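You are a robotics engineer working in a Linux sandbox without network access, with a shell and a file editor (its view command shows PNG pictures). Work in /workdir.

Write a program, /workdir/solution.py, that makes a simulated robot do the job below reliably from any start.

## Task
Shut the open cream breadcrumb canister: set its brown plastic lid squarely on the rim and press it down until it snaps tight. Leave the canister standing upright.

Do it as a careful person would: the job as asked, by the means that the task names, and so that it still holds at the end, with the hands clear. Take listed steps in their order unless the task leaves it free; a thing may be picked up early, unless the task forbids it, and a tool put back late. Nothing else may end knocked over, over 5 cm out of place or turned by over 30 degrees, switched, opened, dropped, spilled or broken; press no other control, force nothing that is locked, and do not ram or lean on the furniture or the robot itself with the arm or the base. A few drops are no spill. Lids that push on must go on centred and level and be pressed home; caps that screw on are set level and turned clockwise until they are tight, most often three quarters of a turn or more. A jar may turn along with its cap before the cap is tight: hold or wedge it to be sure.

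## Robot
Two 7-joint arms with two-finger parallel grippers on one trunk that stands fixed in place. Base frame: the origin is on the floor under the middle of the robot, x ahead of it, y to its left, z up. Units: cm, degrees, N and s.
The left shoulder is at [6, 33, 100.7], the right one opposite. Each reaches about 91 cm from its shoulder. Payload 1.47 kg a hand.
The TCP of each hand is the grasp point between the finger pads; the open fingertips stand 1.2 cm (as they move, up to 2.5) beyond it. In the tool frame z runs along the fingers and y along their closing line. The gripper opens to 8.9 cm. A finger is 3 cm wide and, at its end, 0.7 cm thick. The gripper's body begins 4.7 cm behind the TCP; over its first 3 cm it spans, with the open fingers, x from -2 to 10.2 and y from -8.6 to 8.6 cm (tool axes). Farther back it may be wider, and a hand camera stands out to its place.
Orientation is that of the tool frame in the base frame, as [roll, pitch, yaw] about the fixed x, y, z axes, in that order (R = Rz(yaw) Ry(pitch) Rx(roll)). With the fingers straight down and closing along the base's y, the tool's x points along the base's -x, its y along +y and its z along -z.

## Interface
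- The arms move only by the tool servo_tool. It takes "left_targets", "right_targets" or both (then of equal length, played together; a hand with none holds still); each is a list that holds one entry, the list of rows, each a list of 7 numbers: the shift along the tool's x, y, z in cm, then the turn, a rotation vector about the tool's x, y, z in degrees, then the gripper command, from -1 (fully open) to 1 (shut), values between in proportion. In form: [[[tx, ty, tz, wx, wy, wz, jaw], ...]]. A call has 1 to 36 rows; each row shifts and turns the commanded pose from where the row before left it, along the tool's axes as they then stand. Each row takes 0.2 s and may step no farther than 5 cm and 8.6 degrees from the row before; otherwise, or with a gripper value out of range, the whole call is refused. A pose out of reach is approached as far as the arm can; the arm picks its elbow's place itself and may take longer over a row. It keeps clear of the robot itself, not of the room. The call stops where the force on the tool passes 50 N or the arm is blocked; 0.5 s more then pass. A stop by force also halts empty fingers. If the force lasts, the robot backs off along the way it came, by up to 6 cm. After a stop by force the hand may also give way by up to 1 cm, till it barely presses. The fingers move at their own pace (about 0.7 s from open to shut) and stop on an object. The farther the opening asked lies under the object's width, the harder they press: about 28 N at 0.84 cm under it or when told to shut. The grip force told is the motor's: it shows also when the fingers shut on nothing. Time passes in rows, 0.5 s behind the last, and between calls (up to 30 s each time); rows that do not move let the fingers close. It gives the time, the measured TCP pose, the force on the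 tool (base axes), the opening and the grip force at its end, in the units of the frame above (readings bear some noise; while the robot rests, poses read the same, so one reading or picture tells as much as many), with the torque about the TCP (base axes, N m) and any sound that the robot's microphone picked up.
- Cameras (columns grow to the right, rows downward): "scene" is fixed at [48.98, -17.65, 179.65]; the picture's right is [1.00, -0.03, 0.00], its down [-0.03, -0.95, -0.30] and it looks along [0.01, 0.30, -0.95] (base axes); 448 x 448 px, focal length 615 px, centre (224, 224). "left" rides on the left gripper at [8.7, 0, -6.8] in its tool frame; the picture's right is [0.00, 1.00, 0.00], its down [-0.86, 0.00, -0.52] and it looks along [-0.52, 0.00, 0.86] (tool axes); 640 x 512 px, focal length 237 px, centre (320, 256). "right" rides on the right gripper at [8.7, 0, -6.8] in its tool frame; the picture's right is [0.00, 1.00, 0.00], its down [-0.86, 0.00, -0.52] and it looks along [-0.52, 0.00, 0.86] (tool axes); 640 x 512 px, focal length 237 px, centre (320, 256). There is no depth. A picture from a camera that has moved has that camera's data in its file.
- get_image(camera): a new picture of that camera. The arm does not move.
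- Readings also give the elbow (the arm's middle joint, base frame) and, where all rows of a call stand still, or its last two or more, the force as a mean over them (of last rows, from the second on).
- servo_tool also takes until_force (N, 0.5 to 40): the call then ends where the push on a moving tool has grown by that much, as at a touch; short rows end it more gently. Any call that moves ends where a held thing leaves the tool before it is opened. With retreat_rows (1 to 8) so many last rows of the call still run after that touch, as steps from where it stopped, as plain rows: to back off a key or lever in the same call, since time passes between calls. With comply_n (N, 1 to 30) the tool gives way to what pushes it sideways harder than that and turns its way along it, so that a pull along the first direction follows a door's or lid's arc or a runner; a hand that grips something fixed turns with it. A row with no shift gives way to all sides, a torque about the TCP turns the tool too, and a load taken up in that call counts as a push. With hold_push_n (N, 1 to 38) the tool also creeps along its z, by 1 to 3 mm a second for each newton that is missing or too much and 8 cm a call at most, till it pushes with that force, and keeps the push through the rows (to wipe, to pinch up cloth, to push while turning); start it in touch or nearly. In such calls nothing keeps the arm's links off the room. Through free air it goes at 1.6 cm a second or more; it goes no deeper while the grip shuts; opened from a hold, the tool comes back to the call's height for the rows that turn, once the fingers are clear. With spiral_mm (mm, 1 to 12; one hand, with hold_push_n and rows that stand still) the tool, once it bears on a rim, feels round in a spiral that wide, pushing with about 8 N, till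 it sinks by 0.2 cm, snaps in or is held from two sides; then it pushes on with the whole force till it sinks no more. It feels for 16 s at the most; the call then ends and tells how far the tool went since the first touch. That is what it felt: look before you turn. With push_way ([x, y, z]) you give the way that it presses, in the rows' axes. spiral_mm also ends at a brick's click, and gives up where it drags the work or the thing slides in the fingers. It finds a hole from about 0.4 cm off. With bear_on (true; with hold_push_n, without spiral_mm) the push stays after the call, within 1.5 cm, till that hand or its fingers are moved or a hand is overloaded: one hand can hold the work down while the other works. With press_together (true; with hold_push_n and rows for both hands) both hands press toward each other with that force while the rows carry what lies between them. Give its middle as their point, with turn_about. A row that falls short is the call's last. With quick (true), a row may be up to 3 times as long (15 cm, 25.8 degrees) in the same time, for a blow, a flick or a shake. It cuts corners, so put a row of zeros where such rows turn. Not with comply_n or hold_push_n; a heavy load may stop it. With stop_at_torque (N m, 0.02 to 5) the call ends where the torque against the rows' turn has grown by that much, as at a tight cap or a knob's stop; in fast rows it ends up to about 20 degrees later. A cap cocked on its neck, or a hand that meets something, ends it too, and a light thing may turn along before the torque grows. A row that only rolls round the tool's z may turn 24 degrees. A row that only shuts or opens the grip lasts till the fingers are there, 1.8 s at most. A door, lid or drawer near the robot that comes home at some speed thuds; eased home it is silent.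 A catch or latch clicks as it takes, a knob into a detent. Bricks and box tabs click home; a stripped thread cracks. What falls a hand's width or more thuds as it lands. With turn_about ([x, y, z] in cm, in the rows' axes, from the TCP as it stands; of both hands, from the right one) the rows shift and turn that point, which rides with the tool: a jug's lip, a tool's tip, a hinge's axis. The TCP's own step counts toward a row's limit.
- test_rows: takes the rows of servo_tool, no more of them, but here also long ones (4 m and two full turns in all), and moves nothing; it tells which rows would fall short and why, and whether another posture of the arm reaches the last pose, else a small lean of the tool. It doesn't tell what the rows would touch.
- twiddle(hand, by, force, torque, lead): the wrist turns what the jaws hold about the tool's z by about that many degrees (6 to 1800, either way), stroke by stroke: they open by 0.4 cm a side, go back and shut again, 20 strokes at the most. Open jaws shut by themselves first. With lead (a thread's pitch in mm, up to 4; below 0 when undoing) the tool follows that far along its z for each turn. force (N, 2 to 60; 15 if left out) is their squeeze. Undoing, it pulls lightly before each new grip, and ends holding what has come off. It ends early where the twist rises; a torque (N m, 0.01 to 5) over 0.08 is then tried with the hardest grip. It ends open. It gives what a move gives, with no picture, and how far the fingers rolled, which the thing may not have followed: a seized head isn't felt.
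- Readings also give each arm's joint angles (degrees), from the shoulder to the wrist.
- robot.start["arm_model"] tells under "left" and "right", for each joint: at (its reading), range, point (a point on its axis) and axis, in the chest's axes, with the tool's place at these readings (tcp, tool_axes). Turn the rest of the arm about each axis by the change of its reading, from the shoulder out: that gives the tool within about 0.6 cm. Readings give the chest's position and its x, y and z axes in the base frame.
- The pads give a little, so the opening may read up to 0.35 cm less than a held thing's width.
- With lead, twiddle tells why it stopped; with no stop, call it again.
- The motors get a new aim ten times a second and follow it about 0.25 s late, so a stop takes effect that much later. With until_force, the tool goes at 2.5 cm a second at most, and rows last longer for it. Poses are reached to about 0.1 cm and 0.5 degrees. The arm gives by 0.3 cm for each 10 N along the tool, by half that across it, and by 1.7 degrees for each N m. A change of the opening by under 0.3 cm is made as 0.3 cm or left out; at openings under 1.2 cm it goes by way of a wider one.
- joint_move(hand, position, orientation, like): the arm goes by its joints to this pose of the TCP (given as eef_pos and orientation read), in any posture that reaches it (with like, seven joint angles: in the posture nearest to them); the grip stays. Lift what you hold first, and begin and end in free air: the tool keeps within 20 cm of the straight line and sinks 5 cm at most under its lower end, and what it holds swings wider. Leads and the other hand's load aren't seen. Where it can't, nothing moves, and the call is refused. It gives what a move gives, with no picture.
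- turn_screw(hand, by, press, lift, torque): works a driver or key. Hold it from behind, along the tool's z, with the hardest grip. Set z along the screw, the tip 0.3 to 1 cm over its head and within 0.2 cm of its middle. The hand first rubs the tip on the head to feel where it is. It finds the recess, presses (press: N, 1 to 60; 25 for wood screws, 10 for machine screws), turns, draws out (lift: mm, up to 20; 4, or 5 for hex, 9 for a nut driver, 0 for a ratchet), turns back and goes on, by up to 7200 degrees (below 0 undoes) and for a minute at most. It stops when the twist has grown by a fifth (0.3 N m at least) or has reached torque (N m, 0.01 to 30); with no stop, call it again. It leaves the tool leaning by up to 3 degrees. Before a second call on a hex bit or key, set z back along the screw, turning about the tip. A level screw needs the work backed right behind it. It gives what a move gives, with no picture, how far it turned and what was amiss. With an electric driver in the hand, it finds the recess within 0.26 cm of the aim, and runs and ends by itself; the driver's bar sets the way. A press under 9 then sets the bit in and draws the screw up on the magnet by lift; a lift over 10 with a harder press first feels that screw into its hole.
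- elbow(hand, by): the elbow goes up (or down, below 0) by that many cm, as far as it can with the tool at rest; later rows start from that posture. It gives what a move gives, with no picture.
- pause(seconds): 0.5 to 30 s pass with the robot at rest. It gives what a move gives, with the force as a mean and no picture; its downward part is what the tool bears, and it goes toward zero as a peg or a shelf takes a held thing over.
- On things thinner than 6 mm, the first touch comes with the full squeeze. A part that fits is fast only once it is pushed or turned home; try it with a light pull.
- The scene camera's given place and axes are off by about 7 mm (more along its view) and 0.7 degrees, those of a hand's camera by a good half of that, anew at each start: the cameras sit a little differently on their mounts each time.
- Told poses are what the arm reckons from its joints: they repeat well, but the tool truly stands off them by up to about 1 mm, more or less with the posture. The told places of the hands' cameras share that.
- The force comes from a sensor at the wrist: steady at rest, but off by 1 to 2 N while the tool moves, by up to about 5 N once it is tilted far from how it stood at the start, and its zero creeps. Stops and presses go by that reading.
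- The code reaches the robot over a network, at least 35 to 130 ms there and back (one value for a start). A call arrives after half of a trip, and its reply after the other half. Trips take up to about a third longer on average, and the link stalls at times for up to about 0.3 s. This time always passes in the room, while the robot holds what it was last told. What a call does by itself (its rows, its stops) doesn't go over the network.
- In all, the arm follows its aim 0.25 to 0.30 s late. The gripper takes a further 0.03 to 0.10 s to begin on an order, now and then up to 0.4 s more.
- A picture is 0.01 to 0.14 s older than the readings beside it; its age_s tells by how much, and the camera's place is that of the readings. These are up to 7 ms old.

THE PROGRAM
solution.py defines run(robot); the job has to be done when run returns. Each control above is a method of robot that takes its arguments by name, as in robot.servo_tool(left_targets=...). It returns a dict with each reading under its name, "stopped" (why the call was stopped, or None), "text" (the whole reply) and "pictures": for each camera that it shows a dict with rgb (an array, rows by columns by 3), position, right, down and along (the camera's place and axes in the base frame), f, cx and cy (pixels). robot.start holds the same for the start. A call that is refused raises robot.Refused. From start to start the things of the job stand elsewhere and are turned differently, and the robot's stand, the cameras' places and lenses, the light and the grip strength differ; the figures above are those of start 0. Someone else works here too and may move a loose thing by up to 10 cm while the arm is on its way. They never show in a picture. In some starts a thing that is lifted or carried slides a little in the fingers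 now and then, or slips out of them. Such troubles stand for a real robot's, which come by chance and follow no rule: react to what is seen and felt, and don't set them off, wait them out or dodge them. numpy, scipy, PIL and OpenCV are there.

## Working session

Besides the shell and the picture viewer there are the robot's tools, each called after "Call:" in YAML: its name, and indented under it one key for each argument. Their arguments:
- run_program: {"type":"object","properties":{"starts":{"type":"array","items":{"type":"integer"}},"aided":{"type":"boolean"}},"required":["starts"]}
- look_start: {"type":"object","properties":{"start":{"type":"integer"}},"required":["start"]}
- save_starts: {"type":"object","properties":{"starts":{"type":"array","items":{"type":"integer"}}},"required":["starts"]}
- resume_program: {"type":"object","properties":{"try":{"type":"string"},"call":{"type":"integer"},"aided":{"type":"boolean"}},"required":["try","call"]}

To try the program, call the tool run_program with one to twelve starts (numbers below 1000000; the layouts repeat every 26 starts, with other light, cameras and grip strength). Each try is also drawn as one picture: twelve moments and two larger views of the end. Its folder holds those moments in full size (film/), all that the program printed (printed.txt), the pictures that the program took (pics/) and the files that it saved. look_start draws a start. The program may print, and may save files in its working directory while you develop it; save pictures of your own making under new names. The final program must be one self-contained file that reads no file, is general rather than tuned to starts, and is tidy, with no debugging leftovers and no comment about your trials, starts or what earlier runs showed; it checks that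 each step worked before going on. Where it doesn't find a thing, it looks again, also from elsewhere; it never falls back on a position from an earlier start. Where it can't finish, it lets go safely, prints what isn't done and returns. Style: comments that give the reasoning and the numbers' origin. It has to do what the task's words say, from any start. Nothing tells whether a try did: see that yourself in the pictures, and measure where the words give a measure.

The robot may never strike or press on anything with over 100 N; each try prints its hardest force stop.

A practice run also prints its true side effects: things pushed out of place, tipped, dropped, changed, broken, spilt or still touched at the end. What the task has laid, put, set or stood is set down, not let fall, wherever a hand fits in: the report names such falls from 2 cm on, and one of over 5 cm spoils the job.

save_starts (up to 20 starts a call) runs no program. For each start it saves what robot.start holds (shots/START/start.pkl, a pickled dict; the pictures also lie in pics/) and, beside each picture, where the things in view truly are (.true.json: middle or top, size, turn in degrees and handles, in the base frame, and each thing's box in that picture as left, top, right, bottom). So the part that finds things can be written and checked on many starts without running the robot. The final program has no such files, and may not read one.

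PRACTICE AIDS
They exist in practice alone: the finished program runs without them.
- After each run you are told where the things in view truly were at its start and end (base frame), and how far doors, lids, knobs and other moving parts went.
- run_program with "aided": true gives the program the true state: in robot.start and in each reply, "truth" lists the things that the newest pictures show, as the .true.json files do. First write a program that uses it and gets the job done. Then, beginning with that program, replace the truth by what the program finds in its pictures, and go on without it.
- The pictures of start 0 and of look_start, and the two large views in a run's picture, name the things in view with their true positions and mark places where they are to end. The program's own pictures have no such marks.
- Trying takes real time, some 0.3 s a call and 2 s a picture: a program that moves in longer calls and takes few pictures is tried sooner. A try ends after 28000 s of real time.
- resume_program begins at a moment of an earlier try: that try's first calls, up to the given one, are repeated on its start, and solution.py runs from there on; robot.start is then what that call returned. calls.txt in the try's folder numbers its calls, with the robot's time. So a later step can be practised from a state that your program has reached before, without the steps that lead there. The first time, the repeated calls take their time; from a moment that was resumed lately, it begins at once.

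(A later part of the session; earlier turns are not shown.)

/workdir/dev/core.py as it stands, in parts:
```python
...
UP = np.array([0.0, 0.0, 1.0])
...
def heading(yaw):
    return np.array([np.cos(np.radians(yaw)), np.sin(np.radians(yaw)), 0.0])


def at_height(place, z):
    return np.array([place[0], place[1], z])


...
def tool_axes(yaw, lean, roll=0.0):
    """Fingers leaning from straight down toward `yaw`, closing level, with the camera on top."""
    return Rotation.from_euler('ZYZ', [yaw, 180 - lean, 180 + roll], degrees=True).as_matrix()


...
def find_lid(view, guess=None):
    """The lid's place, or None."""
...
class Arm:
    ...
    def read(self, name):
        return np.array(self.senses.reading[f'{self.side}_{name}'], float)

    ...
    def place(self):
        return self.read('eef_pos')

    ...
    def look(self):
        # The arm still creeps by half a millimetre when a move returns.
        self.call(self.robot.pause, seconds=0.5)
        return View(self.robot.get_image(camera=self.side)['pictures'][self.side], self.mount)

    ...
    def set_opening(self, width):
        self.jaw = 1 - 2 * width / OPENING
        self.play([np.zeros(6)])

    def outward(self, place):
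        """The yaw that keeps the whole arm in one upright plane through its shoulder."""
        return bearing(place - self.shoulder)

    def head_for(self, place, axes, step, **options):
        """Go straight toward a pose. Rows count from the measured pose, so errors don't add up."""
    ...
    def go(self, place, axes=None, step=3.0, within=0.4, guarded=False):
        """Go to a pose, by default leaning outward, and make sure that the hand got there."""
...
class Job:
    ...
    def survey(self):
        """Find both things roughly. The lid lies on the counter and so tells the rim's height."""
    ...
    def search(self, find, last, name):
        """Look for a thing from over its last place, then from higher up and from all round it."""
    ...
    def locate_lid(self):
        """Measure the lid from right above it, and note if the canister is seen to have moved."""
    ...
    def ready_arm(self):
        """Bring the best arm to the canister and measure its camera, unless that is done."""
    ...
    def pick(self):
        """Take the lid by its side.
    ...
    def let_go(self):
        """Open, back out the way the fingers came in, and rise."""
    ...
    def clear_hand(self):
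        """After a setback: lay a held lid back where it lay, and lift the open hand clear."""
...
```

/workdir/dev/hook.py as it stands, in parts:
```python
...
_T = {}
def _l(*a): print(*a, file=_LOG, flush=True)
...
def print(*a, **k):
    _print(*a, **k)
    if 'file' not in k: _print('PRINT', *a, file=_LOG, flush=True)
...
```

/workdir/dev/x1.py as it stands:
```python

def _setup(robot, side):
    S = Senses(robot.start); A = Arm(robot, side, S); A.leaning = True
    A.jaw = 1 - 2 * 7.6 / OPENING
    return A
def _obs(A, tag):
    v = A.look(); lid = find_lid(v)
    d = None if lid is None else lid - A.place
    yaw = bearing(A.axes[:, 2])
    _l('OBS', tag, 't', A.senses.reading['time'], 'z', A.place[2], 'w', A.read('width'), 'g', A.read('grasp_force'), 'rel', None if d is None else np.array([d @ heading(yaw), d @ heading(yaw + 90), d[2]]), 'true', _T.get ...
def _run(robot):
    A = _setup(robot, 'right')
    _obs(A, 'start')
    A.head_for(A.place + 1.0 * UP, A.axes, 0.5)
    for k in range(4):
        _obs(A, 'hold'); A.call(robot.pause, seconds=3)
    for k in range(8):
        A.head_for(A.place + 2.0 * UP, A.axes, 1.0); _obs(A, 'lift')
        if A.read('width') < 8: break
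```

```bash
cd /workdir && for s in 0 3 7; do echo "=== $s"; grep -n -E "PRINT|held thing|== pick|== see_held|== locate" runs/013_start$s/log.txt | cut -c1-200 | head -32; done
```

```text
=== 0
28:  == locate_lid lid [ 56.08 -10.9   90.54] rim [ 67.69  14.71 101.69] held None None 
38:  == see_held lid [ 55.81 -10.77  90.8 ] rim [ 67.39  14.79 102.02] held [-0.13  0.04  1.74]  
39:  == pick lid [ 55.81 -10.77  90.8 ] rim [ 67.39  14.79 102.02] held [-0.13  0.04  1.74] None [-0.33  0.25 -0.8   0.03 -0.1   0.24]
43:  == see_held lid [ 60.19   6.27 105.15] rim [ 67.39  14.79 102.02] held [-0.14  0.04  1.75]  
46:42 place_lid/try_seat servo l n8  [ 66.27  15.19 105.92] [-179.9  -44.8  -16.5] F [-0.2 -0.1  0. ] w 7.6 q [13, 3, 3, 119, -1, 13, 1] t 67.6 stopped in row 8 (left hand): the held thing left the to
47:PRINT Starting over, as a move was stopped (stopped in row 8 (left hand): the held thing left the tool; the commanded pose is now the measured one).
54:  == locate_lid lid [ 68.96  13.83 102.22] rim [ 68.96  13.83 102.02] held None None 
67:  == locate_lid lid [ 69.3   13.71 102.27] rim [ 69.3   13.71 102.02] held None None 
71:PRINT Starting over, as the lid is not where it should be.
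78:  == locate_lid lid [ 69.31  13.72 102.3 ] rim [ 69.31  13.72 102.02] held None None 
82:PRINT Starting over, as the lid is not where it should be.
89:  == locate_lid lid [ 69.3   13.7  102.28] rim [ 69.3   13.7  102.02] held None None 
93:PRINT Starting over, as the lid is not where it should be.
100:  == locate_lid lid [ 69.31  13.72 102.29] rim [ 69.31  13.72 102.02] held None None 
104:PRINT Starting over, as the lid is not where it should be.
111:  == locate_lid lid [ 69.29  13.7  102.3 ] rim [ 69.29  13.7  102.02] held None None 
115:PRINT Starting over, as the lid is not where it should be.
122:  == locate_lid lid [ 69.3   13.72 102.31] rim [ 69.3   13.72 102.02] held None None 
126:PRINT Starting over, as the lid is not where it should be.
133:  == locate_lid lid [ 69.3   13.73 102.3 ] rim [ 69.3   13.73 102.02] held None None 
137:PRINT Starting over, as the lid is not where it should be.
144:  == locate_lid lid [ 69.3   13.72 102.29] rim [ 69.3   13.72 102.02] held None None 
148:PRINT Starting over, as the lid is not where it should be.
155:  == locate_lid lid [ 69.28  13.68 102.31] rim [ 69.28  13.68 102.02] held None None 
159:PRINT Starting over, as the lid is not where it should be.
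160:PRINT Not done: the canister is not shut, as the lid was not snapped tight in 10 rounds.
=== 3
28:  == locate_lid lid [45.36 -6.98 90.8 ] rim [ 53.36   2.92 101.96] held None None 
39:  == see_held lid [45.31 -6.99 90.87] rim [ 53.28   2.86 102.07] held [-0.12  0.01  1.63]  
40:  == pick lid [45.31 -6.99 90.87] rim [ 53.28   2.86 102.07] held [-0.12  0.01  1.63] None [ 0.24  0.15 -0.    0.1   0.06  0.35]
44:  == see_held lid [ 46.5   -5.71 105.29] rim [ 53.28   2.86 102.07] held [-0.15  0.01  1.69]  
47:43 place_lid/try_seat servo r n8  [ 52.4    2.19 105.79] [179.8 -44.7  37.2] F [ 0.5 -0.1  0.2] w 7.61 q [30, -5, 8, 128, 2, 12, -1] t 61.5 stopped in row 8 (right hand): the held thing left the to
48:PRINT Starting over, as a move was stopped (stopped in row 8 (right hand): the held thing left the tool; the commanded pose is now the measured one).
55:  == locate_lid lid [ 53.63   2.45 102.6 ] rim [ 53.63   2.45 102.07] held None None 
70:  == locate_lid lid [ 53.73   2.48 102.64] rim [ 53.73   2.48 102.07] held None None 
79:  == see_held lid [ 53.76   2.6  102.67] rim [ 53.73   2.48 102.07] held [-0.11 -0.04  1.75]  
80:  == pick lid [ 53.76   2.6  102.67] rim [ 53.73   2.48 102.07] held [-0.11 -0.04  1.75] None [ 0.24  0.15 -0.    0.1   0.06  0.35]
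81:76 canister_hangs_on servo r n8  [ 52.92   1.76 104.4 ] [179.5 -44.7  37. ] F [1.2 0.3 1. ] w 7.61 q [28, -4, 8, 130, 1, 10, -1] t 101.3 stopped in row 6 (right hand): the held thing left the tool;
82:PRINT Starting over, as a move was stopped (stopped in row 6 (right hand): the held thing left the tool; the commanded pose is now the measured one).
89:  == locate_lid lid [ 54.01   1.79 102.55] rim [ 54.01   1.79 102.07] held None None 
99:  == see_held lid [ 53.96   1.98 102.6 ] rim [ 54.01   1.79 102.07] held [-0.19 -0.08  1.71]  
100:  == pick lid [ 53.96   1.98 102.6 ] rim [ 54.01   1.79 102.07] held [-0.19 -0.08  1.71] None [ 0.24  0.15 -0.    0.1   0.06  0.35]
106:  == see_held lid [ 46.42  -5.96 105.17] rim [ 54.01   1.79 102.07] held [-0.19 -0.04  1.71]  
110:  == see_held lid [ 46.51  -5.52 105.29] rim [ 53.51   2.97 102.07] held [-0.23 -0.04  1.72]  
116:  == see_held lid [ 53.51   2.93 103.38] rim [ 53.51   2.97 102.07] held [-0.2  -0.03  1.72]  
121:111 place_lid/check_rim servo r n8  [ 47.9   -3.5  106.61] [179.7 -45.   35.5] F [ 0.   0.3 -0.3] w 7.61 q [28, -20, 7, 141, 7, 14, -6] t 145.2 stopped in row 6 (right hand): the held thing left t
122:PRINT Starting over, as a move was stopped (stopped in row 6 (right hand): the held thing left the tool; the commanded pose is now the measured one).
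149:  == locate_lid lid [ 51.98 -20.89  91.64] rim [ 53.5    3.   102.07] held None None 
153:PRINT Starting over, as the lid is not where it should be.
160:  == locate_lid lid [ 51.99 -20.88  91.57] rim [ 53.5    3.   102.07] held None None 
164:PRINT Starting over, as the lid is not where it should be.
171:  == locate_lid lid [ 51.96 -20.87  91.65] rim [ 53.5    3.   102.07] held None None 
175:PRINT Starting over, as the lid is not where it should be.
182:  == locate_lid lid [ 51.96 -20.88  91.66] rim [ 53.5    3.   102.07] held None None 
186:PRINT Starting over, as the lid is not where it should be.
196:  == locate_lid lid [ 51.93 -20.91  91.58] rim [ 53.5    3.   102.07] held None None 
200:PRINT Starting over, as the lid is not where it should be.
207:  == locate_lid lid [ 51.96 -20.87  91.68] rim [ 53.5    3.   102.07] held None None 
211:PRINT Starting over, as the lid is not where it should be.
=== 7
28:  == locate_lid lid [ 52.69 -13.84  90.44] rim [ 66.72  -8.25 101.52] held None None 
38:  == see_held lid [ 52.38 -13.86  90.83] rim [ 66.28  -8.44 102.01] held [-0.05 -0.15  1.76]  
39:  == pick lid [ 52.38 -13.86  90.83] rim [ 66.28  -8.44 102.01] held [-0.05 -0.15  1.76] None [-0.08  0.54 -0.45  0.09 -0.34 -0.25]
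43:  == see_held lid [ 56.26 -12.31 105.15] rim [ 66.28  -8.44 102.01] held [-0.12 -0.1   1.82]  
46:42 place_lid/try_seat servo r n8  [ 63.69  -9.62 106.03] [179.8 -45.   22.4] F [ 0.6 -0.1  0.3] w 7.6 q [16, 2, 6, 120, 0, 13, 0] t 63.8 stopped in row 7 (right hand): the held thing left the tool;
47:PRINT Starting over, as a move was stopped (stopped in row 7 (right hand): the held thing left the tool; the commanded pose is now the measured one).
53:  == locate_lid lid [ 63.9   -9.31 102.42] rim [ 63.9   -9.31 102.01] held None None 
68:  == locate_lid lid [ 64.08  -9.27 102.53] rim [ 64.08  -9.27 102.01] held None None 
76:PRINT Starting over, as the grip on the lid is too shallow.
83:  == locate_lid lid [ 64.4   -9.17 102.55] rim [ 64.4   -9.17 102.01] held None None 
91:PRINT Starting over, as the grip on the lid is too shallow.
98:  == locate_lid lid [ 64.61  -9.97 102.45] rim [ 64.61  -9.97 102.01] held None None 
108:PRINT Starting over, as the grip on the lid is too shallow.
115:  == locate_lid lid [ 64.94 -10.73 102.29] rim [ 64.94 -10.73 102.01] held None None 
123:PRINT Starting over, as the grip on the lid is too shallow.
130:  == locate_lid lid [ 65.05 -11.28 102.19] rim [ 65.05 -11.28 102.01] held None None 
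134:PRINT Starting over, as the lid is not where it should be.
141:  == locate_lid lid [ 65.05 -11.26 102.22] rim [ 65.05 -11.26 102.01] held None None 
145:PRINT Starting over, as the lid is not where it should be.
152:  == locate_lid lid [ 65.05 -11.27 102.2 ] rim [ 65.05 -11.27 102.01] held None None 
161:PRINT Starting over, as the grip on the lid is too shallow.
168:  == locate_lid lid [ 65.33 -11.56 102.06] rim [ 65.33 -11.56 102.01] held None None 
172:PRINT Starting over, as the lid is not where it should be.
179:  == locate_lid lid [ 65.3  -11.56 102.16] rim [ 65.3  -11.56 102.01] held None None 
187:PRINT Starting over, as the grip on the lid is too shallow.
188:PRINT Not done: the canister is not shut, as the lid was not snapped tight in 10 rounds.
```

View /workdir/runs/013_start0/film.png

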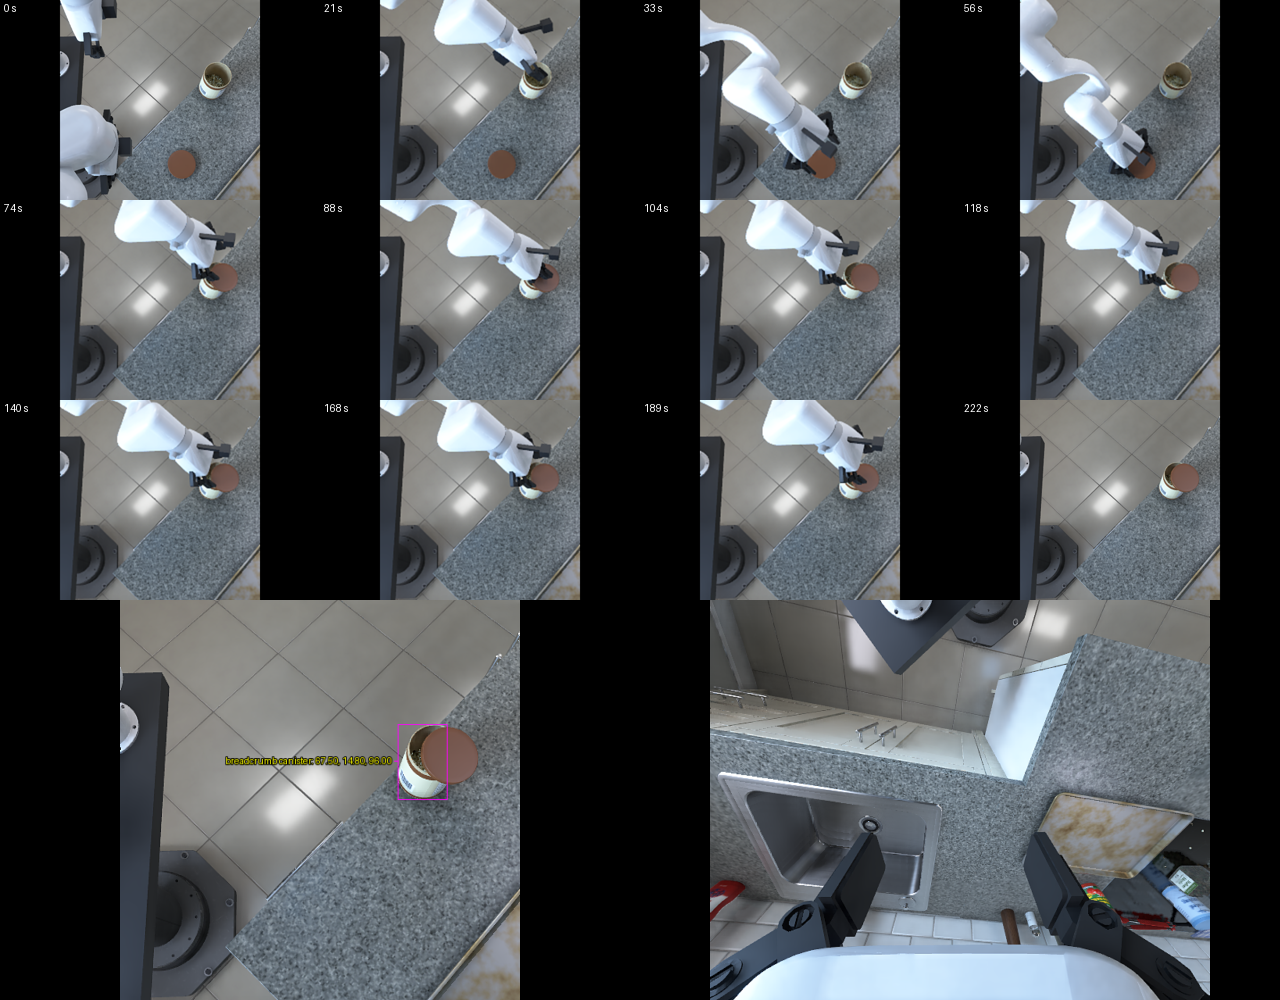

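```bash
cd /workdir && cat > dev/ev.py <<'E'
import re,sys,glob,numpy as np
for d in sys.argv[1:]:
    held=False
    out=[]
    for line in open(d+'/log.txt'):
        m=re.match(r'(\d+) (\S*) ?servo (\w) n(\d+).*?\[\s*([-\d.]+)\s+([-\d.]+)\s+([-\d.]+)\s*\] \[.*? w ([\d.]+) q .* t ([\d.]+) ?(.*)',line)
        if not m: continue
        p=np.array([float(m[i]) for i in (5,6,7)]); w=float(m[8]); t=float(m[9]); n=int(m[4])
        if not held and 8.3<w<8.8 and n==1:
            held=True; t0=t; dist=0; last=p; w0=w; mv=0; s='  grip z%.1f w%.2f:'%(p[2],w); continue
        if held:
            dist+=np.linalg.norm(p-last); last=p
            r=re.search(r'row (\d+)',m[10]); mv+=0.2*(int(r[1]) if r else n)
            if w<8.2: out.append(s+' DROP %s t+%.1f mv%.1f d%.1f z%.1f'%(m[2][-9:],t-t0,mv,dist,p[2])); held=False
            elif w>8.8: out.append(s+' released t+%.1f mv%.1f d%.1f'%(t-t0,mv,dist)); held=False
            elif abs(w-w0)>0.06: s+=' slide(w%.2f t+%.1f d%.1f)'%(w,t-t0,dist); w0=w
    print(d); print('\n'.join(out))
E
python3 dev/ev.py runs/012_start6 runs/013_start*
```

```text
runs/012_start6
  grip z92.1 w8.65: slide(w8.47 t+7.6 d29.3) released t+25.4 mv13.6 d42.6
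runs/013_start0
  grip z92.1 w8.68: DROP /try_seat t+12.1 mv7.0 d42.6 z105.9
runs/013_start1
  grip z92.1 w8.68: DROP check_rim t+4.3 mv2.6 d12.3 z104.4
  grip z92.2 w8.64: released t+23.2 mv15.0 d54.4
runs/013_start10
  grip z92.1 w8.71: released t+21.8 mv13.2 d45.5
runs/013_start11
  grip z92.2 w8.65: released t+29.1 mv13.8 d39.9
runs/013_start12
  grip z92.2 w8.77: DROP check_rim t+4.6 mv3.0 d13.8 z106.0
  grip z92.2 w8.77: DROP check_rim t+4.4 mv2.8 d12.7 z104.9
  grip z92.3 w8.70: DROP check_rim t+6.1 mv3.8 d18.5 z106.5
  grip z92.2 w8.67: released t+24.4 mv12.8 d34.9
runs/013_start2
  grip z92.1 w8.65: slide(w8.51 t+10.3 d30.7) released t+24.6 mv12.4 d33.1
runs/013_start3
  grip z92.1 w8.71: DROP /try_seat t+9.4 mv5.0 d27.1 z105.8
  grip z104.0 w8.64: DROP _hangs_on t+2.6 mv1.2 d0.4 z104.4
  grip z103.9 w8.69: DROP check_rim t+23.9 mv12.2 d36.8 z106.6
runs/013_start4
  grip z92.0 w8.72: released t+30.6 mv16.0 d54.2
runs/013_start5
  grip z92.1 w8.65: released t+24.7 mv14.2 d46.3
runs/013_start7
  grip z92.1 w8.64: DROP /try_seat t+10.4 mv5.0 d27.6 z106.0
  grip z104.2 w8.32: released t+1.0 mv0.2 d0.3
runs/013_start8
  grip z92.1 w8.64: released t+24.6 mv13.6 d41.4
runs/013_start9
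  grip z92.1 w8.67: released t+24.2 mv15.0 d53.7
```

```bash
cd /workdir && sed -n 36,56p runs/013_start0/log.txt | cut -c1-260; echo; tail -8 runs/013_start0/calls.txt | cut -c1-200; ls runs/013_start0 runs/013_start0/film
```

```text
35 pick servo l n1  [54.97 -9.99 92.11] [179.8 -45.2 -41.1] F [-0.2 -0.4  0.3] w 8.68 q [39, 20, 0, 121, -15, -7, 14] t 55.5  
37 pick/see_held/see_lid IMG left true lid [ 55.9 -10.7  90.9   0. ] rim [ 67.5  14.9 102.    0. ]
  == see_held lid [ 55.81 -10.77  90.8 ] rim [ 67.39  14.79 102.02] held [-0.13  0.04  1.74]  
  == pick lid [ 55.81 -10.77  90.8 ] rim [ 67.39  14.79 102.02] held [-0.13  0.04  1.74] None [-0.33  0.25 -0.8   0.03 -0.1   0.24]
38 place_lid/check_rim servo l n15  [ 54.95  -9.91 106.46] [179.8 -45.2 -41.1] F [-0.5 -0.1 -0.1] w 8.68 q [27, 7, 14, 113, -5, 14, 4] t 60.4  
39 place_lid/check_rim servo l n12  [ 59.17   6.81 106.48] [179.9 -45.1 -26.4] F [-0.7 -0.4  0. ] w 8.68 q [19, -4, 8, 126, 2, 13, -2] t 63.5  
41 place_lid/check_rim/see_held/see_lid IMG left true lid [ 60.2   6.4 105.3   0. ] rim [ 67.5  14.9 102.    0. ]
  == see_held lid [ 60.19   6.27 105.15] rim [ 67.39  14.79 102.02] held [-0.14  0.04  1.75]  
     rim seen [ 67.41  14.8  101.98]
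  == check_rim lid [ 60.19   6.27 105.15] rim [ 67.39  14.79 102.02] held [-0.14  0.04  1.75] None 
42 place_lid/try_seat servo l n8  [ 66.27  15.19 105.92] [-179.9  -44.8  -16.5] F [-0.2 -0.1  0. ] w 7.6 q [13, 3, 3, 119, -1, 13, 1] t 67.6 stopped in row 8 (left hand): the held thing left the tool;  
PRINT Starting over, as a move was stopped (stopped in row 8 (left hand): the held thing left the tool; the commanded pose is now the measured one).
43 clear_hand/let_go servo l n1  [ 66.26  15.19 105.91] [-179.9  -44.8  -16.5] F [-0.3 -0.1  0.1] w 8.88 q [13, 3, 3, 119, -1, 13, 1] t 68.6  
44 clear_hand/let_go servo l n10 {'until_f': 8.0} [ 63.41  16.08 106.  ] [-179.9  -44.8  -16.5] F [-0.3 -0.3 -0.3] w 8.88 q [13, -2, 3, 125, 0, 12, 0] t 71.3  
45 clear_hand/let_go servo l n3  [ 63.42  16.06 107.98] [-179.9  -44.8  -16.5] F [-0.4 -0.3  0. ] w 8.88 q [13, -4, 3, 123, 0, 16, 0] t 72.5  
46 locate_lid/search servo l n1  [ 65.4   15.35 110.02] [-179.9  -44.7  -16.5] F [-0.2 -0.3  0.1] w 8.88 q [13, 0, 3, 116, 0, 20, 0] t 73.3  
48 locate_lid/search IMG left true lid [ 69.   13.8 103.7   9. ] rim [ 67.5  14.9 102.    0. ]
     rim seen None
  == locate_lid lid [ 68.96  13.83 102.22] rim [ 68.96  13.83 102.02] held None None 
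49 press servo l n1  [ 65.44  15.36 109.98] [-179.9  -44.8  -16.5] F [-0.4 -0.3  0. ] w 0.0 q [13, 0, 3, 116, 0, 20, 0] t 76.5  
50 press servo l n2 {'until_f': 8.0} [ 68.26  14.   106.08] [179.9 -45.1 -16.6] F [-0.4 -0.3  0.1] w 0.0 q [14, 7, 3, 114, -2, 14, 2] t 79.2  

151 209.0 s servo_tool
152 210.1 s pause
153 210.2 s get_image
154 211.5 s servo_tool
155 214.2 s servo_tool
156 215.4 s servo_tool
157 217.6 s servo_tool
158 221.8 s joint_move
runs/013_start0:
calls.txt
film
film.png
log.txt
pics
printed.txt
solution.py

runs/013_start0/film:
00_0s.png
01_21s.png
02_33s.png
03_56s.png
04_74s.png
05_88s.png
06_104s.png
07_118s.png
08_140s.png
09_168s.png
10_189s.png
11_222s.png
```

```bash
cd /workdir && for s in 12 5 1 4; do echo == $s; grep -A7 "== try_seat" runs/013_start$s/log.txt | cut -c1-190; done
```

```text
== 12
  == try_seat lid [ 69.21  -1.87 103.4 ] rim [ 69.24  -1.88 102.1 ] held [-0.12 -0.11  1.75] True 
159 place_lid/let_go servo r n1  [ 68.26  -2.51 103.72] [179.8 -45.3  26.1] F [-0.3 -0.1 -1.3] w 8.87 q [64, 22, -41, 104, 37, 17, -26] t 248.1  
160 place_lid/let_go servo r n10 {'until_f': 8.0} [ 65.63  -3.77 103.72] [179.8 -45.3  26.1] F [ 0.  -0.6 -1.6] w 8.87 q [69, 16, -44, 111, 32, 14, -24] t 250.8  
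161 place_lid/let_go servo r n5  [ 65.61  -3.83 108.14] [179.8 -45.3  26.1] F [-0.1 -0.3 -1.4] w 8.87 q [73, 13, -49, 108, 24, 19, -17] t 252.4  
162 locate_lid/search servo r n1  [ 67.35  -2.69 109.97] [-179.5  -45.    26.1] F [ 0.2 -0.2 -1.4] w 8.87 q [69, 17, -47, 100, 27, 25, -18] t 253.2  
164 locate_lid/search IMG right true lid [ 69.3  -2.2 102.4   0. ] rim [ 69.3  -2.1 102.    0. ]
     rim seen None
  == locate_lid lid [ 69.27  -1.93 102.42] rim [ 69.27  -1.93 102.1 ] held None None 
== 5
  == try_seat lid [ 71.93  14.48 103.28] rim [ 71.96  14.47 101.99] held [-0.16 -0.04  1.8 ] True 
51 place_lid/let_go servo l n1  [ 70.83  14.75 103.62] [-179.9  -44.9  -15.8] F [-0.1  1.1 -1.2] w 8.88 q [20, 13, -4, 110, 3, 12, -2] t 81.0  
52 place_lid/let_go servo l n10 {'until_f': 8.0} [ 67.97  15.56 103.62] [-179.9  -44.9  -15.8] F [ 0.   1.1 -1.2] w 8.88 q [21, 8, -5, 117, 2, 10, -2] t 83.7  
53 place_lid/let_go servo l n5  [ 67.96  15.54 108.  ] [-179.9  -44.9  -15.8] F [-0.2  1.2 -1.3] w 8.88 q [21, 5, -5, 113, 1, 17, -1] t 85.4  
54 locate_lid/search servo l n1  [ 70.06  14.97 110.  ] [180.  -44.8 -15.8] F [ 0.   1.2 -1.4] w 8.88 q [20, 8, -5, 106, 2, 21, -1] t 86.4  
56 locate_lid/search IMG left true lid [ 72.   14.5 102.4   0. ] rim [ 72.1  14.5 102.    0. ]
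     rim seen None
  == locate_lid lid [ 71.95  14.48 102.31] rim [ 71.95  14.48 101.99] held None None 
== 1
  == try_seat lid [ 84.32   6.57 103.44] rim [ 84.29   6.58 102.09] held [-0.14  0.05  1.79] True 
67 place_lid/let_go servo l n1  [ 83.23   6.97 103.75] [180.  -44.8 -18.7] F [ 0.5  0.1 -0.7] w 8.87 q [17, 43, 3, 65, -3, 28, 2] t 113.2  
68 place_lid/let_go servo l n10 {'until_f': 8.0} [ 80.41   7.98 103.77] [-179.9  -44.8  -18.7] F [ 0.4  0.1 -0.9] w 8.87 q [16, 35, 3, 77, -3, 23, 2] t 115.8  
69 place_lid/let_go servo l n5  [ 80.42   7.99 108.05] [180.  -44.7 -18.7] F [ 0.3  0.  -0.9] w 8.87 q [16, 34, 3, 72, -3, 30, 2] t 117.4  
70 locate_lid/search servo l n1  [ 82.32   7.15 110.05] [-179.7  -45.1  -18.9] F [ 0.7  0.1 -0.5] w 8.87 q [17, 40, 3, 60, -3, 36, 2] t 118.2  
72 locate_lid/search IMG left true lid [ 84.3   6.6 102.4   0. ] rim [ 84.4   6.6 102.    0. ]
     rim seen None
  == locate_lid lid [ 84.29   6.62 102.4 ] rim [ 84.29   6.62 102.09] held None None 
== 4
  == try_seat lid [ 73.16  24.15 103.34] rim [ 73.14  24.09 101.98] held [-0.17 -0.01  1.67] True 
57 place_lid/let_go servo l n1  [ 72.15  24.27 103.62] [-179.7  -45.2   -7.8] F [-0.5  0.3  0.1] w 8.88 q [20, 12, -12, 112, 8, 11, -6] t 84.5  
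58 place_lid/let_go servo l n11 {'until_f': 8.0} [ 69.2   24.65 103.59] [-179.7  -45.2   -7.8] F [-0.6  0.3  0. ] w 8.88 q [21, 7, -13, 119, 5, 9, -4] t 87.3  
59 place_lid/let_go servo l n5  [ 69.15  24.68 107.94] [-179.7  -45.2   -7.8] F [-0.4 -0.1 -0.1] w 8.88 q [21, 4, -14, 115, 2, 16, -2] t 88.9  
60 locate_lid/search servo l n1  [ 71.23  24.36 109.93] [179.8 -44.8  -6.9] F [ 0.  -0.1 -0.3] w 8.88 q [21, 7, -14, 108, 3, 21, -2] t 89.7  
62 locate_lid/search IMG left true lid [ 73.2  24.1 102.4   0. ] rim [ 73.2  24.1 102.    0. ]
     rim seen None
  == locate_lid lid [ 73.14  24.13 102.34] rim [ 73.14  24.13 101.98] held None None 
```

```bash
cd /workdir && grep "== pick" runs/013_start{12,5,1}/log.txt | cut -c1-200; cat > dev/x4.py <<'E'
def _run(robot):
    A = _setup(robot, SIDE); A.jaw = -1; A.mount = np.array(MOUNT)
    lid = find_lid(A.look()); yaw = A.outward(lid); R = tool_axes(yaw, 45); a = heading(yaw)
    g = lid - 1.5 * a - 0.7 * UP
    A.go(g - 4.5 * a + 3 * UP, R); A.go(g - 4.5 * a, R, step=.5, within=.1)
    A.head_for(g, R, .2, until_force=8)
    _obs(A, 'in'); A.set_opening(7.6); _obs(A, 'grip')
    A.head_for(A.place + 3 * UP, R, 1.0); _obs(A, 'up')
    home = np.array(HOME); A.go(at_height(home, A.place[2]), step=1.5); _obs(A, 'over')
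    R = A.axes
    for k in range(N):
        A.head_for(at_height(home, (95, 106)[k % 2]), R, 1.0); _obs(A, k)
        if A.read('width') < 8: break
E
sed -i 's/^def _run(robot):\n    A = _setup(robot, .right.)//' dev/x1.py
(cat dev/core.py dev/hook.py dev/x1.py dev/x4.py; echo "SIDE='right'; MOUNT=[0,0,0,0,0,0]; HOME=[50,-12,0]; N=30") > solution.py
```

```text
runs/013_start12/log.txt:  == pick lid [ 52.38 -13.89  90.86] rim [ 69.27  -1.87 102.07] held [-0.16 -0.07  1.71] None [-0.18 -0.29  0.48  0.22 -0.13 -0.24]
runs/013_start12/log.txt:  == pick lid [ 52.73 -14.42  90.9 ] rim [ 69.24  -1.88 102.1 ] held [-0.1  -0.1   1.67] None [-0.18 -0.27  0.45  0.22 -0.13 -0.23]
runs/013_start12/log.txt:  == pick lid [ 52.53 -14.53  90.89] rim [ 69.26  -1.87 102.08] held [-0.05 -0.1   1.76] None [-0.18 -0.29  0.47  0.23 -0.13 -0.24]
runs/013_start12/log.txt:  == pick lid [ 52.22 -14.36  90.93] rim [ 69.22  -1.89 102.12] held [-0.2  -0.09  1.75] None [-0.18 -0.26  0.42  0.22 -0.13 -0.23]
runs/013_start12/log.txt:  == pick lid [ 46.38 -12.18  90.86] rim [ 69.36  -1.82 101.97] held [-0.12 -0.02  1.69] None [-0.18 -0.36  0.61  0.23 -0.12 -0.26]
runs/013_start12/log.txt:  == pick lid [ 59.52 -16.87  90.91] rim [ 69.24  -1.88 102.1 ] held [-0.12 -0.09  1.73] None [-0.18 -0.27  0.45  0.22 -0.13 -0.23]
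runs/013_start5/log.txt:  == pick lid [ 55.81 -10.63  90.75] rim [ 71.96  14.47 101.99] held [-0.12 -0.03  1.77] None [-0.13  0.19 -0.71  0.25  0.34  0.32]
runs/013_start1/log.txt:  == pick lid [ 52.34 -14.23  90.85] rim [ 84.3    6.58 102.07] held [-0.19  0.06  1.61] None [ 0.06  0.22  0.46  0.3  -0.04 -0.42]
runs/013_start1/log.txt:  == pick lid [ 52.56 -14.82  90.86] rim [ 84.29   6.58 102.09] held [-0.09  0.04  1.79] None [ 0.06  0.23  0.44  0.3  -0.05 -0.41]
```

```bash
cd /workdir && (cat dev/core.py dev/hook.py dev/x1.py dev/x4.py; echo "SIDE='right'; MOUNT=[-0.18,-0.27,0.45,0.22,-0.13,-0.23]; HOME=[52,-13,0]; N=30") > solution.py
```

```text
(no output)
```

Call:
resume_program:
  try: "013_start12"
  call: 162
  aided: true

```text
start 12: the program crashed; ended at 250 s after 2 calls; force stops 0; side effects: none; picture: runs/017_start12/film.png
truly, at the start (base frame, cm): breadcrumb canister middle [69.3, -2.1, 96.0], turned -175.0 degrees; breadcrumb canister lid middle [52.3, -14.1, 90.4], turned -135.0 degrees
truly, at the end (base frame, cm): breadcrumb canister middle [69.3, -2.1, 96.0], turned -175.0 degrees; breadcrumb canister lid middle [57.3, -12.3, 90.4], turned -122.0 degrees; baking tray middle [78.8, -26.5, 90.9], turned -135.0 degrees; top right drawer unit drawer middle [60.7, -18.3, 78.1], slid to 0.0 (shut 0.0, open 47.5); herb jar lid middle [111.5, -6.4, 102.8], turned -34.0 degrees; herb jar middle [111.5, -6.4, 96.7], turned -34.0 degrees
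truly, parts that move: top right drawer unit drawer slides from 0 (shut) to 475 (open) mm: 0 at the start, 0 to 0 on the way, 0 at the end; second right drawer unit drawer slides from 0 (shut) to 475 (open) mm: 0 at the start, 0 to 0 on the way, 0 at the end; third right drawer unit drawer slides from 0 (shut) to 475 (open) mm: 0 at the start, 0 to 0 on the way, 0 at the end
Traceback (most recent call last):
  File "solution.py", line 863, in run
    try: _run(_Spy(robot))
         ~~~~^^^^^^^^^^^^^
  File "solution.py", line 886, in _run
    lid = find_lid(A.look()); yaw = A.outward(lid); R = tool_axes(yaw, 45); a = heading(yaw)
                                    ~~~~~~~~~^^^^^
  File "solution.py", line 355, in outward
    return bearing(place - self.shoulder)
                   ~~~~~~^~~~~~~~~~~~~~~
TypeError: unsupported operand type(s) for -: 'NoneType' and 'float'
```

```bash
cd /workdir && (cat dev/core.py dev/hook.py dev/x1.py dev/x4.py; echo "SIDE='left'; MOUNT=[-0.13,0.19,-0.71,0.25,0.34,0.32]; HOME=[55,-10,0]; N=40") > solution.py
```

```text
(no output)
```

Call:
resume_program:
  try: "013_start5"
  call: 54
  aided: true

```text
start 5: the program ran to its end; ended at 163 s after 53 calls; force stops 0; side effects: none; picture: runs/018_start5/film.png
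truly, at the start (base frame, cm): breadcrumb canister middle [72.1, 14.5, 96.0], turned 176.0 degrees; breadcrumb canister lid middle [55.9, -10.6, 90.4], turned -135.0 degrees
truly, at the end (base frame, cm): breadcrumb canister middle [72.1, 14.5, 96.0], turned 176.0 degrees; breadcrumb canister lid middle [57.1, -12.2, 90.4], turned -129.0 degrees; top right drawer unit drawer middle [64.3, -14.7, 78.1], slid to 0.0 (shut 0.0, open 47.5); baking tray middle [82.4, -23.0, 90.9], turned -135.0 degrees; second right drawer unit drawer middle [64.3, -14.7, 63.7], slid to 0.0 (shut 0.0, open 47.5)
truly, parts that move: top right drawer unit drawer slides from 0 (shut) to 475 (open) mm: 0 at the start, 0 to 0 on the way, 0 at the end; second right drawer unit drawer slides from 0 (shut) to 475 (open) mm: 0 at the start, 0 to 0 on the way, 0 at the end; third right drawer unit drawer slides from 0 (shut) to 475 (open) mm: 0 at the start, 0 to 0 on the way, 0 at the end
```

```bash
cd /workdir && grep OBS runs/018_start5/log.txt | cut -c1-150
```

```text
OBS in t 98.4 z 101.63 w 8.93 g 0.0 rel [2.02 0.07 0.76] true [ 72.6  14.4 102.8   2. ] 
OBS grip t 101.0 z 101.66 w 8.93 g 25.0 rel [2.06 0.06 0.73] true [ 72.6  14.4 102.8   2. ] 
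OBS up t 104.1 z 104.55 w 8.93 g 25.3 rel [2.05 0.09 0.75] true [ 72.7  14.4 105.7   2. ] 
OBS over t 110.7 z 104.57 w 8.93 g 24.8 rel [2.01 0.04 0.73] true [ 56.8 -11.4 105.8   3. ] 
OBS 0 t 115.2 z 95.06 w 8.93 g 25.1 rel [2.04 0.04 0.74] true [ 56.7 -11.3  96.2   3. ] 
OBS 1 t 119.5 z 105.99 w 8.93 g 25.1 rel [2.02 0.06 0.73] true [ 56.7 -11.3 107.2   3. ] 
OBS 2 t 123.7 z 95.01 w 8.93 g 25.3 rel [2.04 0.03 0.73] true [ 56.7 -11.3  96.2   3. ] 
OBS 3 t 128.0 z 106.0 w 8.93 g 24.9 rel [2.03 0.01 0.71] true [ 56.7 -11.3 107.2   3. ] 
OBS 4 t 132.4 z 95.06 w 8.93 g 24.8 rel [2.02 0.04 0.73] true [ 56.7 -11.3  96.2   3. ] 
OBS 5 t 136.7 z 105.97 w 8.93 g 25.3 rel [2.05 0.02 0.76] true [ 56.7 -11.4 107.2   3. ] 
OBS 6 t 141.0 z 95.09 w 8.93 g 25.3 rel [2.04 0.01 0.73] true [ 56.7 -11.3  96.3   3. ] 
OBS 7 t 145.3 z 105.99 w 8.93 g 25.2 rel [2.05 0.03 0.75] true [ 56.6 -11.5 107.2   3. ] 
OBS 8 t 149.6 z 95.05 w 8.93 g 24.6 rel [2.05 0.04 0.76] true [ 56.8 -11.3  96.2   3. ] 
OBS 9 t 153.8 z 105.98 w 8.88 g 25.1 rel [2.06 0.03 0.72] true [ 56.7 -11.3 107.2   3. ] 
OBS 10 t 158.1 z 95.03 w 8.88 g 24.5 rel [2.07 0.05 0.71] true [ 56.7 -11.4  96.2   3. ] 
OBS 11 t 162.5 z 106.04 w 7.59 g 0.0 rel [  2.99  -0.32 -15.22] true [ 57.1 -12.2  90.9   0. ] thud
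```

```bash
cd /workdir && cat > dev/x5.py <<'E'
def _run(robot):
    J = Job(robot); J.survey(); k = 0; picks = 0
    while k < N and picks < 7:
        try:
            J.ready_arm(); J.locate_lid(); picks += 1; J.pick(); A = J.arm
            p0, R0, w0, j = A.place, A.axes, A.read('width'), 0
            _l('EV pick', 'w', w0, 'g', A.read('grasp_force'), 'true', _T['lid'])
            while k < N:
                a = A.place
                st = A.head_for(p0 + (13, 2)[j % 2] * UP, R0, STEP); k += 1; j += 1
                w = A.read('width')
                if st or w < 8.2:
                    A.look(); _l('EV drop', 'move', j, 'k', k, 'h', round(A.place[2] - p0[2], 1), 'true', _T['lid']); break
                if abs(w - w0) > 0.03:
                    A.look(); _l('EV slide', 'move', j, 'k', k, 'w', w, 'dz', round(_T['lid'][2] - 90.9 - (A.place[2] - p0[2]), 2), 'true', _T['lid']); w0 = w
            else:
                A.look(); _l('EV end', 'move', j, 'dz', round(_T['lid'][2] - 90.9 - (A.place[2] - p0[2]), 2), 'true', _T['lid']); return
            J.held = None; J.let_go()
        except Setback as e:
            _l('EV setback', e, _T['lid']); picks += 1; J.clear_hand()
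E
(cat dev/core.py dev/hook.py dev/x5.py; echo "N=40; STEP=1.0") > solution.py
```

```text
(no output)
```

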